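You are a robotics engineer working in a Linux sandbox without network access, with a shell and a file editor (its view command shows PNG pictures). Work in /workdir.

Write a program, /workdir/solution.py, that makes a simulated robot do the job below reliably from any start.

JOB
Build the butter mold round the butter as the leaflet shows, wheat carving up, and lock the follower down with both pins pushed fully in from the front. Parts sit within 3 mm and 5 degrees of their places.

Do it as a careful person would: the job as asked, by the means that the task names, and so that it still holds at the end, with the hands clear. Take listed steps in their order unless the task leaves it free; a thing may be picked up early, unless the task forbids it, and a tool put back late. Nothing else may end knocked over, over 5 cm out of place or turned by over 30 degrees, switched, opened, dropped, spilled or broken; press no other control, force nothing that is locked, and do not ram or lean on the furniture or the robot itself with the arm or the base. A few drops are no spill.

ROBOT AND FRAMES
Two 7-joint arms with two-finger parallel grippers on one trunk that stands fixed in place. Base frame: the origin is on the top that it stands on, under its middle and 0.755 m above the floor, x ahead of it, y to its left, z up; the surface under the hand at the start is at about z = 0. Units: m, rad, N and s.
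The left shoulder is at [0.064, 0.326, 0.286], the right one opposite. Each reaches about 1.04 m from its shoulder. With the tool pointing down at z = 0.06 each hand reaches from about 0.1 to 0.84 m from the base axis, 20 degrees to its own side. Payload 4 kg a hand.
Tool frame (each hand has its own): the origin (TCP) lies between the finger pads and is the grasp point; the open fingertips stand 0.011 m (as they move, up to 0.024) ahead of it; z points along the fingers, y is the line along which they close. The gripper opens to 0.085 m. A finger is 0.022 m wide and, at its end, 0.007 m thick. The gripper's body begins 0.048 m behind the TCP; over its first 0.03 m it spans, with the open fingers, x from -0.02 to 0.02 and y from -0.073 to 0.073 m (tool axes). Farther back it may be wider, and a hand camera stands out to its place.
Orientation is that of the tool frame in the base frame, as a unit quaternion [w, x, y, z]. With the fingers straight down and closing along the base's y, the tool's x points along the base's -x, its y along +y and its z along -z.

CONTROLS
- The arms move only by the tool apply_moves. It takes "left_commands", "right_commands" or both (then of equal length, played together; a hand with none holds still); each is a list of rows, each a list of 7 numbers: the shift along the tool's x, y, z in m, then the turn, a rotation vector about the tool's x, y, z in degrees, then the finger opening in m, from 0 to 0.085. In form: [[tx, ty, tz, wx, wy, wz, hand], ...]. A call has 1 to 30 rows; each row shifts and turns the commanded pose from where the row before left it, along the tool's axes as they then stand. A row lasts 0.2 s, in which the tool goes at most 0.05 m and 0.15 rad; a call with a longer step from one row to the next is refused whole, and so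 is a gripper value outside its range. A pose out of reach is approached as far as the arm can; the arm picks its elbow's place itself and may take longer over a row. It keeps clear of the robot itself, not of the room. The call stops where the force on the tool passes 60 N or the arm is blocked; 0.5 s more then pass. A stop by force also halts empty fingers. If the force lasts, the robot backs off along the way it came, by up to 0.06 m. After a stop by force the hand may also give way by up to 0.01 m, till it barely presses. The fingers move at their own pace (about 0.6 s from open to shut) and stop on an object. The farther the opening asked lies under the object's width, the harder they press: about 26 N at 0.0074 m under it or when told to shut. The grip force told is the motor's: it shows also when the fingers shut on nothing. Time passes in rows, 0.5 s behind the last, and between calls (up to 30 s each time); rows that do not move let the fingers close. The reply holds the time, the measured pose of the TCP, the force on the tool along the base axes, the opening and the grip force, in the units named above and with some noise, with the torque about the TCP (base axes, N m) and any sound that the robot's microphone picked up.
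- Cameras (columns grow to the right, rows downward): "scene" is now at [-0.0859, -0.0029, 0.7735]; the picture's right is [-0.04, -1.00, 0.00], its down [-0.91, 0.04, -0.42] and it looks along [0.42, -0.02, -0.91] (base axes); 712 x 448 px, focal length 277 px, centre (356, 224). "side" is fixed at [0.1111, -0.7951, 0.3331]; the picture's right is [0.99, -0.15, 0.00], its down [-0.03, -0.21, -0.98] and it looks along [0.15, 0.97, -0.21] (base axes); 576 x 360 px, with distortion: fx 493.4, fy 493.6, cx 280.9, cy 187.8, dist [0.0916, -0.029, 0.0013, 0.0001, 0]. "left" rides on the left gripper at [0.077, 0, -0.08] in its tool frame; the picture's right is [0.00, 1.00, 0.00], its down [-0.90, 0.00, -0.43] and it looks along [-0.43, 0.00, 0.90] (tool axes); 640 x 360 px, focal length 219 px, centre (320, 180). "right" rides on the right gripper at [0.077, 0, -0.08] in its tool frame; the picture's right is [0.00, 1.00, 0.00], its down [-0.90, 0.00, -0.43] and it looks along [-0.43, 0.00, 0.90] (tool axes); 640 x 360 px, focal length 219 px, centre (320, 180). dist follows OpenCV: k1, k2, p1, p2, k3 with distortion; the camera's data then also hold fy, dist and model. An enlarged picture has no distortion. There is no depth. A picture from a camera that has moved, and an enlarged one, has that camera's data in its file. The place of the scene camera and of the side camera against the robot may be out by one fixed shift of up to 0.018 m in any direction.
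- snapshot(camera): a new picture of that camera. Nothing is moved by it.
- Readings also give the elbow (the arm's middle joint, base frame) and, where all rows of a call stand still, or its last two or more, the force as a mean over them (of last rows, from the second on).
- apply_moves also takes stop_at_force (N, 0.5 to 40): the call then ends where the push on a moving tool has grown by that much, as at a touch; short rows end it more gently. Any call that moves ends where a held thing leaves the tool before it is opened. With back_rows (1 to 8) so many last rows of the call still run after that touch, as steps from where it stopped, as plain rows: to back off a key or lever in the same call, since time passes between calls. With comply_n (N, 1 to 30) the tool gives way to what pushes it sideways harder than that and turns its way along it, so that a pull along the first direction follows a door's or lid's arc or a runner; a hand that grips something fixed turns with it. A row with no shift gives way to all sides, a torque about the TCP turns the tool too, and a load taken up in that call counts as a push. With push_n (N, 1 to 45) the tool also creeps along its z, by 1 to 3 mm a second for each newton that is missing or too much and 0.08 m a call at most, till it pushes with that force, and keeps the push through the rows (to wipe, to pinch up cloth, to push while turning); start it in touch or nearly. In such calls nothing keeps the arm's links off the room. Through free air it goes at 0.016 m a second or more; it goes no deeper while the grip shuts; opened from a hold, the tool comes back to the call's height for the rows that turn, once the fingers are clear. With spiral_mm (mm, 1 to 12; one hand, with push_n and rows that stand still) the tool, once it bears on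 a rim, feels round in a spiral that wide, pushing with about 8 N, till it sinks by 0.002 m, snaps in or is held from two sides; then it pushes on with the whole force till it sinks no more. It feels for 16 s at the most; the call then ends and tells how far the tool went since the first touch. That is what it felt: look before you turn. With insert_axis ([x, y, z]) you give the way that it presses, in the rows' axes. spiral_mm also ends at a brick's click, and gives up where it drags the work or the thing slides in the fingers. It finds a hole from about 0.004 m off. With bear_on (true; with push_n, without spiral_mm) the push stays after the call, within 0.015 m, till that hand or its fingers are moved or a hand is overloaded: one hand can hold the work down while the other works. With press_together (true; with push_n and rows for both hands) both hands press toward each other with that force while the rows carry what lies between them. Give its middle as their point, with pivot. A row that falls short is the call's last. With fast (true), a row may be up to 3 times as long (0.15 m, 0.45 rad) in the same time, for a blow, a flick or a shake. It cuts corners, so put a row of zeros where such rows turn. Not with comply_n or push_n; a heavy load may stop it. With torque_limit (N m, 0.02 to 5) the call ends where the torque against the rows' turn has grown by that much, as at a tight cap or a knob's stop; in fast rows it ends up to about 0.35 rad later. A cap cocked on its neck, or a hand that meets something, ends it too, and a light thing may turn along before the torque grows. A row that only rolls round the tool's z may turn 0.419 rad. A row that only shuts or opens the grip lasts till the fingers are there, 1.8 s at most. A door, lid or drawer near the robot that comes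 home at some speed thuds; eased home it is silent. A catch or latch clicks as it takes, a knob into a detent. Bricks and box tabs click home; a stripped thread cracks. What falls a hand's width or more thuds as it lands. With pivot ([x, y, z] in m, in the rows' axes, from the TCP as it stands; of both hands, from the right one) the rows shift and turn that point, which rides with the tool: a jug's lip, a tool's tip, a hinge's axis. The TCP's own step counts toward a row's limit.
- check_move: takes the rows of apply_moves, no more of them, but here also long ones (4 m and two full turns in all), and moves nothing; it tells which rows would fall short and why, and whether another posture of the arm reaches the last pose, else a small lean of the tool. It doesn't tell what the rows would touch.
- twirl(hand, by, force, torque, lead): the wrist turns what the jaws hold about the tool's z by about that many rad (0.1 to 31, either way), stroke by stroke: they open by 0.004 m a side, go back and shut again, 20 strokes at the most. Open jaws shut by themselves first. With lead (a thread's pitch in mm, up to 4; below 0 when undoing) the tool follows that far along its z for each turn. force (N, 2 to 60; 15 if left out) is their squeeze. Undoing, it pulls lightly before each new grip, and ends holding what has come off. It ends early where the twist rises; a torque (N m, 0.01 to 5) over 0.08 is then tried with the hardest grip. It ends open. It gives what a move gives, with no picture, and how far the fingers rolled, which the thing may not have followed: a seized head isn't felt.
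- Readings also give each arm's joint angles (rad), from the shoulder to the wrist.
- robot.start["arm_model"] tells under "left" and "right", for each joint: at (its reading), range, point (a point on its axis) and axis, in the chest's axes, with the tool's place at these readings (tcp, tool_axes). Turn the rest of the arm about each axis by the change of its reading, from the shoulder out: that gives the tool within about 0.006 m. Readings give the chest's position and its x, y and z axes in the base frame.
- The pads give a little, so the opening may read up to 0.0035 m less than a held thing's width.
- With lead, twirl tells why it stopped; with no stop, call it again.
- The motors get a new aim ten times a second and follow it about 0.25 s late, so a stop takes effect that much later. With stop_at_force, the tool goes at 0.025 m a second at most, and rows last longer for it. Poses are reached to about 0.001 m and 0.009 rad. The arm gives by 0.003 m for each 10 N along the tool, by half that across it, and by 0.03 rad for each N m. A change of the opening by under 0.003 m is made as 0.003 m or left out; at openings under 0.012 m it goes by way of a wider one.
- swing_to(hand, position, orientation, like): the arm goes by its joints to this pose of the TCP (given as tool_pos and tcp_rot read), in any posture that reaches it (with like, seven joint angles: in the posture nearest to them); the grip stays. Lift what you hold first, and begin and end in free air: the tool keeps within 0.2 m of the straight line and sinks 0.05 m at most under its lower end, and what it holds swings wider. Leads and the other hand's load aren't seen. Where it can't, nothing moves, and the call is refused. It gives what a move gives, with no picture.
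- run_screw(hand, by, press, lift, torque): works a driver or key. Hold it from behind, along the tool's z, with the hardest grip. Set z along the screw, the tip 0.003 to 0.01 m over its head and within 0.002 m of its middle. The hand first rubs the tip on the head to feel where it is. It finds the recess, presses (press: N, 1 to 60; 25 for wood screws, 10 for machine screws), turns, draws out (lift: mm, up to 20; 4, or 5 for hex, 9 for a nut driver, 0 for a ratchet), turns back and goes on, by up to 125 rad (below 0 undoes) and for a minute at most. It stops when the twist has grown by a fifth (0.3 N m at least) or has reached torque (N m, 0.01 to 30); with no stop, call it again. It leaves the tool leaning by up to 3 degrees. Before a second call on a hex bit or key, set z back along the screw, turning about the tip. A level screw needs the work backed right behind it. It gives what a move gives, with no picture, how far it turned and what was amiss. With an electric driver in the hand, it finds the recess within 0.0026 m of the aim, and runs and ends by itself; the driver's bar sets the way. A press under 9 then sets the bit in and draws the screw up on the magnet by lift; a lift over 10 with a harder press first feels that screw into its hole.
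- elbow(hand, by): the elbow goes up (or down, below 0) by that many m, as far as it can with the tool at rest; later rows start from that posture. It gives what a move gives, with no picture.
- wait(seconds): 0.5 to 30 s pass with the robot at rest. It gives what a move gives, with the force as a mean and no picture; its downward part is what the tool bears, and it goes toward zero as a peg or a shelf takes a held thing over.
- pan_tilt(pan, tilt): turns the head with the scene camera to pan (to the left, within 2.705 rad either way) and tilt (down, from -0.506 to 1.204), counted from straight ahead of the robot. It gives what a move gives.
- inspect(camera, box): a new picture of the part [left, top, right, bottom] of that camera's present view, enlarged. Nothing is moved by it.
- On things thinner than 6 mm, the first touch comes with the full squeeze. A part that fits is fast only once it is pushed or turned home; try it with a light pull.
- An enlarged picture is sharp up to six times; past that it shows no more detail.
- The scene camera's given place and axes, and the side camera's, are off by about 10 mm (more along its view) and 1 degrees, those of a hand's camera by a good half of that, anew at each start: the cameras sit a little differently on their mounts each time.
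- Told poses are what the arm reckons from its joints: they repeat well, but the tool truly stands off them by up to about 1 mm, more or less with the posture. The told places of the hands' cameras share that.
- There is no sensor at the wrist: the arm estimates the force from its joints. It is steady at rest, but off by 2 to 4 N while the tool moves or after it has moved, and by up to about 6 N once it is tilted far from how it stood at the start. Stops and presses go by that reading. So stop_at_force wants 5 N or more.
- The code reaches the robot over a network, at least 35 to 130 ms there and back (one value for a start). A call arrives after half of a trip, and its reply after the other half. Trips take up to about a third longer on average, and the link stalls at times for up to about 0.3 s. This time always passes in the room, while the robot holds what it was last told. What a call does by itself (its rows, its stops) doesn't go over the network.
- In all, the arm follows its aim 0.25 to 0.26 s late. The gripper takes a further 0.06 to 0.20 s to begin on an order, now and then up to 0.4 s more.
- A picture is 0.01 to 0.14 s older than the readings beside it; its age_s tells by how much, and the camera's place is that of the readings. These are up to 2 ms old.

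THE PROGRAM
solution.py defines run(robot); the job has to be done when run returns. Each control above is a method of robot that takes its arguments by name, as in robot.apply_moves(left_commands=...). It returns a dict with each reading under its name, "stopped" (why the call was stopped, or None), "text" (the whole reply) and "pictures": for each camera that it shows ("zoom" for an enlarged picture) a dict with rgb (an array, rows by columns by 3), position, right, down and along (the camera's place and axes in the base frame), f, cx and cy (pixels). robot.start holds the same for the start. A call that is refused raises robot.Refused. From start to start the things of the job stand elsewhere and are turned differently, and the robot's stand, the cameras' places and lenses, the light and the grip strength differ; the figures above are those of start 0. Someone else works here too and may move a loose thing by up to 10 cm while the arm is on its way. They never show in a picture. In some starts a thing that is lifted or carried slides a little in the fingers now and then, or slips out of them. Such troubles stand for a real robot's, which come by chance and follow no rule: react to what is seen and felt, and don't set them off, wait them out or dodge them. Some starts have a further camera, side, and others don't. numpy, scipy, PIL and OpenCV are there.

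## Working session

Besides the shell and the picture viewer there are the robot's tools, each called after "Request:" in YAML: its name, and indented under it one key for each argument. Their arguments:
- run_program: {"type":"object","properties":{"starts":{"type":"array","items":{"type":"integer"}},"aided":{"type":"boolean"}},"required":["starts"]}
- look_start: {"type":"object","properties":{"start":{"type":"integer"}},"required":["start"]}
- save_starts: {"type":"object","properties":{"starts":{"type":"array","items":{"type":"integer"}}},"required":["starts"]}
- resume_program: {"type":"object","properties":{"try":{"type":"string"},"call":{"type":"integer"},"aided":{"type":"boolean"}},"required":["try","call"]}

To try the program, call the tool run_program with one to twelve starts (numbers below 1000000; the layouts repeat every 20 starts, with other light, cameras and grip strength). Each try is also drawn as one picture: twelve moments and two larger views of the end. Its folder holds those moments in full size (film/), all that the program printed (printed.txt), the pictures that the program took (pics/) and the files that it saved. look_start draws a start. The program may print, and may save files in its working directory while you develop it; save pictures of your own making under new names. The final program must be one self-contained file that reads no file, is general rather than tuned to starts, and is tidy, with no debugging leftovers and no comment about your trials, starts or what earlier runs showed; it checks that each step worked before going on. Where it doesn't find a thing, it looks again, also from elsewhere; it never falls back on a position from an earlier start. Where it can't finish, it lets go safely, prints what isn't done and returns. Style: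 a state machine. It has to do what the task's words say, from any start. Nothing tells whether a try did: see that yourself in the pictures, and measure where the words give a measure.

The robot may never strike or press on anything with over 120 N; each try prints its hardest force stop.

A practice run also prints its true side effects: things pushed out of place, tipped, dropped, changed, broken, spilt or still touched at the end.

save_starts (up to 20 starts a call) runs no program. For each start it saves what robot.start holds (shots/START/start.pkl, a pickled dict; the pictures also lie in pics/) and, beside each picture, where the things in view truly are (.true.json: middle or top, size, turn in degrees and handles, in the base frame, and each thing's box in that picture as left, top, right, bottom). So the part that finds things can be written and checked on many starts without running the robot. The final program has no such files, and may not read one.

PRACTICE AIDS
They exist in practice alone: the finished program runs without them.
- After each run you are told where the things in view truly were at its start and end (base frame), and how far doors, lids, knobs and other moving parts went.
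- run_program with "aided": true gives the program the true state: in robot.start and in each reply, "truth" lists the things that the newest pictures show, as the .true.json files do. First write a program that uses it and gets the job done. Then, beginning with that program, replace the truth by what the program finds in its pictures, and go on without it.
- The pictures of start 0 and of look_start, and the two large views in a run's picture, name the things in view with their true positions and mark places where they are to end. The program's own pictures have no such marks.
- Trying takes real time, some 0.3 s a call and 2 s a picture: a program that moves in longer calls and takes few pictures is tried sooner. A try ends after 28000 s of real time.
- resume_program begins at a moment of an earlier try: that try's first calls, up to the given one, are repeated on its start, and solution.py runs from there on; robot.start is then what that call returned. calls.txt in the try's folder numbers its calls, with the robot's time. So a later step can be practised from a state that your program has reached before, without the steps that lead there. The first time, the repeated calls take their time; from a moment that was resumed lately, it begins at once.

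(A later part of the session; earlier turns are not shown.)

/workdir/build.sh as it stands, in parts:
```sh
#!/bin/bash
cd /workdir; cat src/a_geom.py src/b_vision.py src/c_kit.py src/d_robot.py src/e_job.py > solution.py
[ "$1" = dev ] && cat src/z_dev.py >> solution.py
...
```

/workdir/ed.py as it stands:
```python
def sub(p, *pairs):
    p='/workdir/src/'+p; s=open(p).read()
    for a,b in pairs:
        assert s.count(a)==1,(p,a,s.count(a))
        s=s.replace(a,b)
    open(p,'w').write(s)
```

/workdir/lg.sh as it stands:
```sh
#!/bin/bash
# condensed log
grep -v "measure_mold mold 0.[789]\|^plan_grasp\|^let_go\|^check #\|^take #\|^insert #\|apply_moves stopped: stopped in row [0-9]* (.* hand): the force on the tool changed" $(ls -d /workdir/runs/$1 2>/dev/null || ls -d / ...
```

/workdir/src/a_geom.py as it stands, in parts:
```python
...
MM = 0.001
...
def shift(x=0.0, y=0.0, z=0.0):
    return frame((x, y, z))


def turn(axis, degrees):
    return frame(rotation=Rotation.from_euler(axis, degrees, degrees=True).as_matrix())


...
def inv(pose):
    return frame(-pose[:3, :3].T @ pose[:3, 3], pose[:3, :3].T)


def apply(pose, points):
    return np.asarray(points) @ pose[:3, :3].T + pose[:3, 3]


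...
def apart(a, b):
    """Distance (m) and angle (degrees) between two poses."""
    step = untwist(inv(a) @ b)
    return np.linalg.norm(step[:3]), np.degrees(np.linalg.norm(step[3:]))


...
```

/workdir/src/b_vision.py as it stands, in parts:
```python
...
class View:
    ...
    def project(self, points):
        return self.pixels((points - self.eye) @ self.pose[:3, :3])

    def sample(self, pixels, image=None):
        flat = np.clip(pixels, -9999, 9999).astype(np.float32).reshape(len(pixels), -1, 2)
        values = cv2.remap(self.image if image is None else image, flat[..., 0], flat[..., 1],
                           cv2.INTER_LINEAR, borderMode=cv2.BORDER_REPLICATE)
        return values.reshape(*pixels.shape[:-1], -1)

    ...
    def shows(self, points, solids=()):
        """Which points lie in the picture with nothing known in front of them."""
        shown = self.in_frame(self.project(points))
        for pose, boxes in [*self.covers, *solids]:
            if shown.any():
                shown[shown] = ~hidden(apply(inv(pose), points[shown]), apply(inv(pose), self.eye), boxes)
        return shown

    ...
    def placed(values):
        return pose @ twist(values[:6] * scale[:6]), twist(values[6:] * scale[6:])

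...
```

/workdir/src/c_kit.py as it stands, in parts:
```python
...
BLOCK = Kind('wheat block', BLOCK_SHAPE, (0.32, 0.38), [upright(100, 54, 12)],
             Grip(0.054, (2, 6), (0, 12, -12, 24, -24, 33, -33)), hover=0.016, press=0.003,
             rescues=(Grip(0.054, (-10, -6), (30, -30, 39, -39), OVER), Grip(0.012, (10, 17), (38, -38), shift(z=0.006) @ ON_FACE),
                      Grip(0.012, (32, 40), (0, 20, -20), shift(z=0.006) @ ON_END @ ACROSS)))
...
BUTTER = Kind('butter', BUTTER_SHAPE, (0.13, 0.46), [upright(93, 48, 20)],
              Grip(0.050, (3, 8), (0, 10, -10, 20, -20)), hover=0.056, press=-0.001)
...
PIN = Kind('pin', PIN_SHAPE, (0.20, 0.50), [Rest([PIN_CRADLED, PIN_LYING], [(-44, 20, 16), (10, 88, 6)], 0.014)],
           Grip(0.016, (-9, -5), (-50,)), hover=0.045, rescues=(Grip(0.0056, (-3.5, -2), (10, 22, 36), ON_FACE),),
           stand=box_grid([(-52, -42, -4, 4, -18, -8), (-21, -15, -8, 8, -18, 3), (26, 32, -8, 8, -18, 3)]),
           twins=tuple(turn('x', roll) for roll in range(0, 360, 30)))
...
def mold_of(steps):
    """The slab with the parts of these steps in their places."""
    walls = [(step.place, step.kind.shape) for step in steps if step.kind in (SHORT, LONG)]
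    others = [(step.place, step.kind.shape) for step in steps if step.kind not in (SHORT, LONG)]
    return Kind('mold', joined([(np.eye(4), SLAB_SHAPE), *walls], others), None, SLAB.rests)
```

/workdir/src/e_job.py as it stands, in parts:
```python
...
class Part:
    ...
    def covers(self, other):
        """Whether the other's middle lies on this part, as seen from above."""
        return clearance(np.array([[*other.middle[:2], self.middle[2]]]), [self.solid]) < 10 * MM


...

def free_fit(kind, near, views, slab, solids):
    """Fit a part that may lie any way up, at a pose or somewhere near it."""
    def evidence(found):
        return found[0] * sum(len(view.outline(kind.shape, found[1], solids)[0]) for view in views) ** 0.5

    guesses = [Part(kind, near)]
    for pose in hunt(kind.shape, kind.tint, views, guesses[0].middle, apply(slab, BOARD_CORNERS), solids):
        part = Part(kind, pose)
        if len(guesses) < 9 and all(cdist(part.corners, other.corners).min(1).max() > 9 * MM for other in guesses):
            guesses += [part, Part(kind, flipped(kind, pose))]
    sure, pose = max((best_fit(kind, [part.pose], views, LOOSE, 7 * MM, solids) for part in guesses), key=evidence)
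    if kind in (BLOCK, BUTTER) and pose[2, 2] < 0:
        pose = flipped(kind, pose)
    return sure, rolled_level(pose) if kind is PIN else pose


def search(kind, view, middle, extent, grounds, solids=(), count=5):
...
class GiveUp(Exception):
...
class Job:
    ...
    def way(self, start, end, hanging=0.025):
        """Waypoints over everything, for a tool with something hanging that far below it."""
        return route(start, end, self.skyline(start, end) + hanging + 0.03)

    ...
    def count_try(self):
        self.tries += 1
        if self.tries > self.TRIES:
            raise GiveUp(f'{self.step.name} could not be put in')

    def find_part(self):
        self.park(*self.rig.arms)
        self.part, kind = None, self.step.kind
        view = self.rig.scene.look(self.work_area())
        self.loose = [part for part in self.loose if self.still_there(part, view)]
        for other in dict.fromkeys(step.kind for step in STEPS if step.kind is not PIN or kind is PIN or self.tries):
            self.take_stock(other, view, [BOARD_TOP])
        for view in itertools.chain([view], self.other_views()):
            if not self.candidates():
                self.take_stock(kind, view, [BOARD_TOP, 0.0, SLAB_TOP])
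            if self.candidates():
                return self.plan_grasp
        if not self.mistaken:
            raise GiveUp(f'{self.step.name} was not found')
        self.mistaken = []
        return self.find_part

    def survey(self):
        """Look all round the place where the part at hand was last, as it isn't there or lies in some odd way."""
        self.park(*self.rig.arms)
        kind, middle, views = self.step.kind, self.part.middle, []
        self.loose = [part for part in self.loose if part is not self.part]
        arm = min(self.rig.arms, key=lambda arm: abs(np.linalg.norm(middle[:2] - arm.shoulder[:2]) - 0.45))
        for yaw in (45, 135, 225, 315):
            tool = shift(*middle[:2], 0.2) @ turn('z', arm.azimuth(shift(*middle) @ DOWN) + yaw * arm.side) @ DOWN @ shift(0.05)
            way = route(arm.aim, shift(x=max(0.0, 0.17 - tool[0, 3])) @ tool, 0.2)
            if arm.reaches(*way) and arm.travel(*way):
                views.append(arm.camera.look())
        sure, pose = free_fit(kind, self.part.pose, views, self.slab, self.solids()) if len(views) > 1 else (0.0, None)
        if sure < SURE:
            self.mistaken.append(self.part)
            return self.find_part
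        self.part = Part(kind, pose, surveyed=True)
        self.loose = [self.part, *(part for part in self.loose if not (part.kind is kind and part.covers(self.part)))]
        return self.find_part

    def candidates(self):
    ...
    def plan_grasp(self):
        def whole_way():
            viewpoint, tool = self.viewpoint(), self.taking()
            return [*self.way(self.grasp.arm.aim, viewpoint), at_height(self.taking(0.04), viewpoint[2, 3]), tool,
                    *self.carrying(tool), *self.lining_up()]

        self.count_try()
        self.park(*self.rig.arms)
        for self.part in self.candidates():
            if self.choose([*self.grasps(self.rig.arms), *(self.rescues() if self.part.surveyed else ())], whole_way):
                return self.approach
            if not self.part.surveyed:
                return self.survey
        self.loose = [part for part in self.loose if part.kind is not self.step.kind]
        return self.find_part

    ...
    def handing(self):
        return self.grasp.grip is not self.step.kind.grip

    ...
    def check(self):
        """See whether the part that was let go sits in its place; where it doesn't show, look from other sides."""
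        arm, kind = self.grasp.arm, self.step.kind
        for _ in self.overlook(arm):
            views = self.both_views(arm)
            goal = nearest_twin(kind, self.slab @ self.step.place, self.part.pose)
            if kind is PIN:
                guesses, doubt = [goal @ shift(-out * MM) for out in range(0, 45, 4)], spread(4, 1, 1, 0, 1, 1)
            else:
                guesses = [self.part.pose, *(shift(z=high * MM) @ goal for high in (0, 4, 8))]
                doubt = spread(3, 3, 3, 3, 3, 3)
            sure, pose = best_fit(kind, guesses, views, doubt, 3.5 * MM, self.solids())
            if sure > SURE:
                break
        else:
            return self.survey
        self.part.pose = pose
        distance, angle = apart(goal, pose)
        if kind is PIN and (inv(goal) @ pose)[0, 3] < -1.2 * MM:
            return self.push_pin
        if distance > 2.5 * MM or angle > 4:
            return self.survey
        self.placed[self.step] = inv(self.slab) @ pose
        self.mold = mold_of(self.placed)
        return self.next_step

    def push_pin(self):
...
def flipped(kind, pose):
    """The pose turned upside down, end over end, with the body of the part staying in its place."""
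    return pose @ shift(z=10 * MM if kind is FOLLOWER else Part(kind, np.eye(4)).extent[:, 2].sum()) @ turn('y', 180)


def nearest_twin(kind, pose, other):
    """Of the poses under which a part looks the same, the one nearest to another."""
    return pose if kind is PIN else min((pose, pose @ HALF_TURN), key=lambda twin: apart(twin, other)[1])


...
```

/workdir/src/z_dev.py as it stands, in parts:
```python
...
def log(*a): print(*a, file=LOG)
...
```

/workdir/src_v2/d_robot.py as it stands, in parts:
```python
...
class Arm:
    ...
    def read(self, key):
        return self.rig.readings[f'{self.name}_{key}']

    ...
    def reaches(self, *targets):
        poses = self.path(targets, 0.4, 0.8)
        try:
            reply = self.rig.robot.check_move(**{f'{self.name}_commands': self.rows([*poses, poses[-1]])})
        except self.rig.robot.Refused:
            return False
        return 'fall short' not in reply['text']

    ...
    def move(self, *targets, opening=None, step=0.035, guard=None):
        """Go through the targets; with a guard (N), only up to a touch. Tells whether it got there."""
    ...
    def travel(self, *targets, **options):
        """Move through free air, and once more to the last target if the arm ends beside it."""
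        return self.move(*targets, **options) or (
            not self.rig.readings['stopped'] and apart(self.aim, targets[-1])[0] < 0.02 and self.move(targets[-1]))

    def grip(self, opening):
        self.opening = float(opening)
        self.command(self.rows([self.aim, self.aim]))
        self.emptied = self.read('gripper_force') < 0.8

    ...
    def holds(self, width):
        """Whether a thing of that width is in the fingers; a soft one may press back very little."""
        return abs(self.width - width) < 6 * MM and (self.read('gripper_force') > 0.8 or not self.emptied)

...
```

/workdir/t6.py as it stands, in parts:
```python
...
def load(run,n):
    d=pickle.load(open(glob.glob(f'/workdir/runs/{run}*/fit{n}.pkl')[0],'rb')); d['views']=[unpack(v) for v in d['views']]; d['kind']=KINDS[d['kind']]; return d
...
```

Request:
resume_program:
  try: "031_start18"
  call: 377
  aided: true

```text
start 18: the program ran to its end; ended at 1251 s after 58 calls; force stops 0; side effects: none; picture: runs/034_start18/film.png
truly, at the start (base frame, m): carved wheat block middle [0.173, 0.254, 0.018], turned -132.0 degrees; short end wall middle [0.305, 0.265, 0.046], turned 0.0 degrees; long side wall middle [0.28, -0.235, 0.046], turned -90.0 degrees; locking pin middle [0.186, -0.19, 0.03], turned -90.0 degrees; short end wall middle [0.305, 0.2, 0.046], turned 0.0 degrees; long side wall middle [0.345, -0.235, 0.046], turned -90.0 degrees; locking pin middle [0.186, -0.265, 0.03], turned -90.0 degrees; worked butter middle [0.352, 0.009, 0.023], turned 102.0 degrees; follower middle [0.25, 0.135, 0.039], turned 0.0 degrees; dinner candle middle [0.625, 0.379, 0.238], turned 93.0 degrees; leaflet middle [0.615, 0.05, 0.133], turned -90.0 degrees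; dinner candle middle [0.618, 0.515, 0.238], turned 92.0 degrees; candlestick middle [0.625, 0.378, 0.07], turned -91.0 degrees; butter making board middle [0.25, -0.02, 0.017], turned -90.0 degrees; soapstone slab middle [0.215, -0.02, 0.028], turned -90.0 degrees
truly, at the end (base frame, m): short end wall middle [0.215, 0.037, 0.064], turned 0.0 degrees; long side wall middle [0.249, -0.021, 0.064], turned -90.0 degrees; locking pin middle [0.186, -0.19, 0.03], turned -90.0 degrees; short end wall middle [0.215, -0.077, 0.064], turned 0.0 degrees; long side wall middle [0.181, -0.02, 0.064], turned -90.0 degrees; locking pin middle [0.186, -0.265, 0.03], turned -90.0 degrees; worked butter middle [0.215, -0.02, 0.061], turned 90.0 degrees; follower middle [0.215, -0.02, 0.099], turned -90.0 degrees; soapstone slab middle [0.215, -0.02, 0.028], turned -90.0 degrees; butter making board middle [0.25, -0.02, 0.017], turned -90.0 degrees; dinner candle middle [0.625, 0.379, 0.238], turned 93.0 degrees; leaflet middle [0.615, 0.05, 0.133], turned -90.0 degrees
truly, parts that move: serving turntable turns from 0 (shut) to 360 (open) degrees: -0 at the start, -0 to -0 on the way, -0 at the end
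{'find_part': 1, 'approach': 1, 'carry': 2, 'dropped': 0, 'put_back': 0, 'push_pin': 0, 'hand_over': 1, 'survey': 1} 84
```

```bash
cd /workdir && ./lg.sh 034 125 | grep -v "^the \|^left\|^right\|^scene\|search" | head -30
```

```text
survey #292 t=1149.5 real=1 
 move right False off [-1.6 -1.3 -1.3] 0.5 [-0.3, -0.6, 1.4] [-0.993, 0.232, -0.145, 1.677, -0.312, 1.695, -0.625]
 move right False off [-0.8 -0.7 -1.8] 0.3 [1.3, -0.2, 0.3] [0.499, 0.871, -1.388, 1.644, 0.869, 1.388, 1.501]
 free_fit took 9
 [1] survey follower 0.84 [0.88, 0.73, 0.78, 0.79] [256.9 84.2 59.2] [95.4 72. 0.6] err [-1.3 0.8 -0.4] ( 96.0 tilt 72)
find_part #308 t=1177.8 real=26 the follower 
approach #311 t=1190.5 real=32 ('left', 20, 2) 
 move left False off [-2.3 0.2 -2.1] 0.4 [-0.4, 1.2, 0.2] [0.579, 0.695, -0.85, 1.534, 0.536, 1.482, 1.532]
 [2] approach follower 0.80 [258.9 88.9 53.8] [95.4 71.9 1.] err [1. 5.5 -5.8] ( 96.0 tilt 72)
 [3] approach follower 0.86 [0.72, 0.95] [258.7 85.5 58.5] [95.9 71.9 0.4] err [0.3 2.1 -1.1] ( 96.0 tilt 72)
 move left True off [-0. 0.6 0.5] 0.1 [0.2, 0.2, 0.8] 
 [4] take follower 0.95 [258.8 85.4 58.8] [95.7 71.9 0.4] err [0.4 1.9 -0.8] ( 96.0 tilt 72)
carry #320 t=1208.4 real=44 (0.0099, 45.2)
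hand_over #322 t=1216.2 real=51 (0.0099, 44.8)
 [5] close_in follower 0.81 [0.77, 0.86] [327. 105. 220.2] [89.6 -45.2 1.2] err [-1.6 0.8 -0.7] ( -91.0 tilt 45)
 [6] close_in follower 0.81 [0.68, 0.9, 0.84] [326.9 104.9 220.7] [89.5 -45.6 1.6] err [-1.5 0.6 -0.4] ( -91.0 tilt 45)
 move right True off [0.2 -0. -0.1] 0.2 [-0.7, -1.9, 2.0] 
carry #333 t=1233.9 real=66 (0.0237, 44.1)
 [8] measure_hold follower 0.79 [0.8, 0.78] [214.5 -20. 136.9] [89.8 0.1 -1.3] err [-1.1 0.1 -0.1] ( -90.0 tilt 1)
 [9] measure_hold follower 0.79 [0.8, 0.78] [214.5 -20. 136.9] [89.8 0.1 -1.3] err [-1.1 0.1 -0.1] ( -90.0 tilt 1)
 [11] measure_hold follower 0.77 [0.74, 0.81] [213.6 -20. 106.1] [90.6 0.3 1.] err [-0.9 0.2 0.1] ( -90.0 tilt 0)
 [12] measure_hold follower 0.77 [0.74, 0.81] [213.6 -20. 106.1] [90.6 0.3 1.] err [-0.9 0.2 0.1] ( -90.0 tilt 0)
 move right True off [-0.4 0.3 -0.] 0.3 [1.6, 0.1, 1.4] 
 [14] check follower 0.74 [0.69, 0.63] [213.6 -19.6 72.3] [89.8 -0. 0.] err [-1.4 0.4 0.3] ( -90.0 tilt 0)
```

```bash
cd /workdir && python3 - <<'EOF'
from ed import sub
sub('d_robot.py',("abs(self.width - width) < 6 * MM and","abs(self.width - width) < min(6 * MM, 0.6 * width) and"))
sub('e_job.py',
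('''        if not self.mistaken:
            raise GiveUp(f'{self.step.name} was not found')
        self.mistaken = []
        return self.find_part
''','''        self.count_try()
        self.part, self.mistaken = Part(kind, self.slab @ shift(0.035, 0.2 * (self.tries % 3 - 1))), []
        return self.survey
'''),
("could not be put in')","could not be found or put in')"),
('''        self.loose = [self.part, *(part for part in self.loose if not (part.kind is kind and part.covers(self.part)))]
        return self.find_part
''','''        self.loose = [part for part in self.loose if not (part.kind is kind and part.covers(self.part))]
        return self.judge() or self.set_aside

    def set_aside(self):
        self.loose.append(self.part)
        return self.find_part
'''),
('''        self.part.pose = pose
        distance, angle = apart(goal, pose)
        if kind is PIN and (inv(goal) @ pose)[0, 3] < -1.2 * MM:
            return self.push_pin
        if distance > 2.5 * MM or angle > 4:
            return self.survey
        self.placed[self.step] = inv(self.slab) @ pose
        self.mold = mold_of(self.placed)
        return self.next_step
''','''        self.part.pose = pose if kind is not BLOCK or carved(pose, views[:1]) else flipped(kind, pose)
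        return self.judge() or self.survey

    def judge(self):
        """The next state, if the part at hand sits in its place or is a pin that sticks out of it."""
        kind, pose = self.step.kind, self.part.pose
        goal = nearest_twin(kind, self.slab @ self.step.place, pose)
        out = -(inv(goal) @ pose)[0, 3]
        if kind is PIN and 1.2 * MM < out < 60 * MM:
            distance, angle = apart(goal @ shift(-out), pose)
            return self.push_pin if distance < 5 * MM and angle < 8 else None
        distance, angle = apart(goal, pose)
        if distance < 2.5 * MM and angle < 4:
            self.placed[self.step] = inv(self.slab) @ pose
            self.mold = mold_of(self.placed)
            return self.next_step
        return None
'''),
('''    if kind in (BLOCK, BUTTER) and pose[2, 2] < 0:
        pose = flipped(kind, pose)
''','''    if kind in (BLOCK, BUTTER) and pose[2, 2] < 0:
        pose = flipped(kind, pose)
    if kind is BLOCK and not carved(pose, views):
        pose = flipped(kind, pose)
'''),
('''def free_fit(''','''def carved(pose, views):
    """Whether the upper face of the block shows the wheat: dark marks that lie askew to the wood's grain."""
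    face = apply(pose, np.stack(np.meshgrid(np.arange(-38, 39), np.arange(-17, 18), [12]), -1)[:, :, 0] * MM)
    marks = []
    for view in views:
        light = np.log(view.sample(view.project(face)).mean(-1) + 0.02).astype(np.float32)
        dark = cv2.morphologyEx(light, cv2.MORPH_BLACKHAT, np.ones((1, 9)))
        marks += list(dark.ravel()[view.shows(face.reshape(-1, 3))] > 0.1)
    print('carved', np.mean(marks), len(marks))
    return np.mean(marks) > 0.05 if len(marks) > 500 else True


def free_fit('''))
sub('e_job.py',('''        return self.judge() or self.set_aside

    def set_aside(self):
        self.loose.append(self.part)
        return self.find_part
''','''        if state := self.judge():
            return state
        self.loose.append(self.part)
        return self.find_part
'''))
EOF
cat > t21.py <<'EOF'
from t6 import *
import re
for f in sorted(glob.glob('runs/0[0-3]*/log.txt')):
    for m in re.findall(r'\[(\d+)\] check wheat block 0.[5-9]',open(f).read()):
        try: d=load(f.split('/')[1],int(m))
        except Exception as e: continue
        print(f.split('/')[1][4:],end=' '); carved(d['pose'],d['views'][:1])
EOF
python3 t21.py | awk '{printf "%s:%.2f/%s ", $1,$3,$4}'; echo; ls runs/031_start9/state* | head -8 | tr '\n' ' '
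cat > h4.py <<'EOF'
def HOOK(job, spy):
    inner = job.carry; todo = [1]
    def carry():
        if todo and not job.handing():
            todo.pop(); arm = job.grasp.arm; part = arm.aim @ inv(job.grasp.hold)
            for yaw in (0, 180, 90, 270):
                goal = shift(0.43, 0.12, 0.085) @ turn('z', yaw) @ turn('y', 108) @ job.grasp.hold
                if goal[2, 2] > -2 and arm.reaches(*job.way(arm.aim, goal, 0.1)): break
            arm.move(shift(z=0.015) @ arm.aim, step=0.008); arm.travel(*job.way(arm.aim, goal, 0.1))
            arm.grip(0.085); arm.emptied = True; log('SABOTAGE', yaw)
            arm.move(shift(z=0.1) @ arm.aim)
            return job.dropped
        return inner()
    job.carry = carry
EOF
```

```text
start4:0.26/2695 start24:0.29/2695 start24:0.29/2695 start24:0.29/2695 start30:0.26/2695 start32:0.31/2695 start31:0.25/2695 start33:0.23/2695 start35:0.32/2695 start36:0.30/2695 start37:0.29/2695 start40:0.29/2695 start14:0.17/2695 start18:0.24/2695 start5:0.28/2695 start6:0.27/2695 start8:0.27/2695 start9:0.31/2695 
runs/031_start9/state142.pkl runs/031_start9/state216.pkl runs/031_start9/state293.pkl runs/031_start9/state321.pkl runs/031_start9/state34.pkl runs/031_start9/state353.pkl runs/031_start9/state408.pkl runs/031_start9/state448.pkl 
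```

```bash
cd /workdir && ls && wc -l src/* && cat build.sh && cat h4.py h3.py h2.py
```

```text
__pycache__
base2.py
build.sh
ed.py
fin.py
h1.py
h2.py
h3.py
h4.py
lg.sh
lg2.sh
lib0.py
m1.py
m2.py
m3.py
m4.py
meas.py
mont.py
pics
proto.py
proto2.py
pv.py
runs
shots
sol_dev.py
solution.py
src
src_v1
src_v2
start0
summ.py
t0.py
t1.py
t10.py
t11.py
t12.py
t13.py
t14.py
t15.py
t16.py
t17.py
t18.py
t19.py
t2.py
t20.py
t21.py
t3.py
t4.py
t5.py
t6.py
t7.py
t8.py
t9.py
v
vis0.py
  236 src/a_geom.py
  240 src/b_vision.py
  126 src/c_kit.py
  240 src/d_robot.py
  781 src/e_job.py
  127 src/z_dev.py
 1750 total
#!/bin/bash
cd /workdir; cat src/a_geom.py src/b_vision.py src/c_kit.py src/d_robot.py src/e_job.py > solution.py
[ "$1" = dev ] && cat src/z_dev.py >> solution.py
[ -n "$2" ] && echo "RESUME = '$(ls /workdir/runs/$2*/state$3.pkl)'" >> solution.py
[ -n "$4" ] && echo "$4" >> solution.py
python3 -m py_compile solution.py && wc -l solution.py
def HOOK(job, spy):
    inner = job.carry; todo = [1]
    def carry():
        if todo and not job.handing():
            todo.pop(); arm = job.grasp.arm; part = arm.aim @ inv(job.grasp.hold)
            for yaw in (0, 180, 90, 270):
                goal = shift(0.43, 0.12, 0.085) @ turn('z', yaw) @ turn('y', 108) @ job.grasp.hold
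                if goal[2, 2] > -2 and arm.reaches(*job.way(arm.aim, goal, 0.1)): break
            arm.move(shift(z=0.015) @ arm.aim, step=0.008); arm.travel(*job.way(arm.aim, goal, 0.1))
            arm.grip(0.085); arm.emptied = True; log('SABOTAGE', yaw)
            arm.move(shift(z=0.1) @ arm.aim)
            return job.dropped
        return inner()
    job.carry = carry
def HOOK(job, spy):
    rng = np.random.default_rng(int(abs(spy.start['pictures']['scene']['position'][2]) * 1e6) + SEED)
    todo = {i: int(rng.integers(2, 17)) for i in range(9) if rng.random() < SHARE}; left = [None]
    log('DROPS', todo)
    inner, command = job.carry, Arm.command
    def carry():
        left[0] = todo.pop(STEPS.index(job.step), None)
        try: return inner()
        finally: left[0] = None
    def cmd(s, rows, **k):
        if left[0] is not None and s is job.grasp.arm:
            if left[0] < len(rows):
                n = left[0]; left[0] = None
                rows = [list(r) for r in rows[:n + 3]]
                for r in rows[n:]: r[6] = min(0.085, s.width + 0.012)
                command(s, rows); s.emptied = True; s.aim = s.pose
                log('SABOTAGE', job.step.name, ptxt(s.pose @ inv(job.grasp.hold)))
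                return 'sabotage'
            left[0] -= len(rows)
        return command(s, rows, **k)
    job.carry = carry; Arm.command = cmd
    _travel = Arm.travel
    def travel(s, *t, **k): return s.move(*t, **k) or (not s.rig.readings['stopped'] and apart(s.aim, t[-1])[0] < 0.02 and s.move(t[-1]))
def HOOK(job, spy):
    inner = job.carry
    def carry():
        i = STEPS.index(job.step)
        if DROPS.get(i) and not job.handing():
            x, y, z, yaw, roll = DROPS[i].pop(0); arm = job.grasp.arm
            part = arm.aim @ inv(job.grasp.hold)
            goal = shift(job.slab[0, 3] + x * MM, job.slab[1, 3] + y * MM, z * MM) @ turn('z', yaw) @ frame(rotation=part[:3, :3]) @ turn('x', roll) @ job.grasp.hold
            arm.move(shift(z=0.015) @ arm.aim, step=0.008); arm.travel(*job.way(arm.aim, goal, 0.08))
            arm.grip(0.085); arm.emptied = True; log('SABOTAGE', job.step.name, x, y, z, yaw, roll)
            arm.move(shift(z=0.05) @ arm.aim)
            return job.dropped
        return inner()
    job.carry = carry
```

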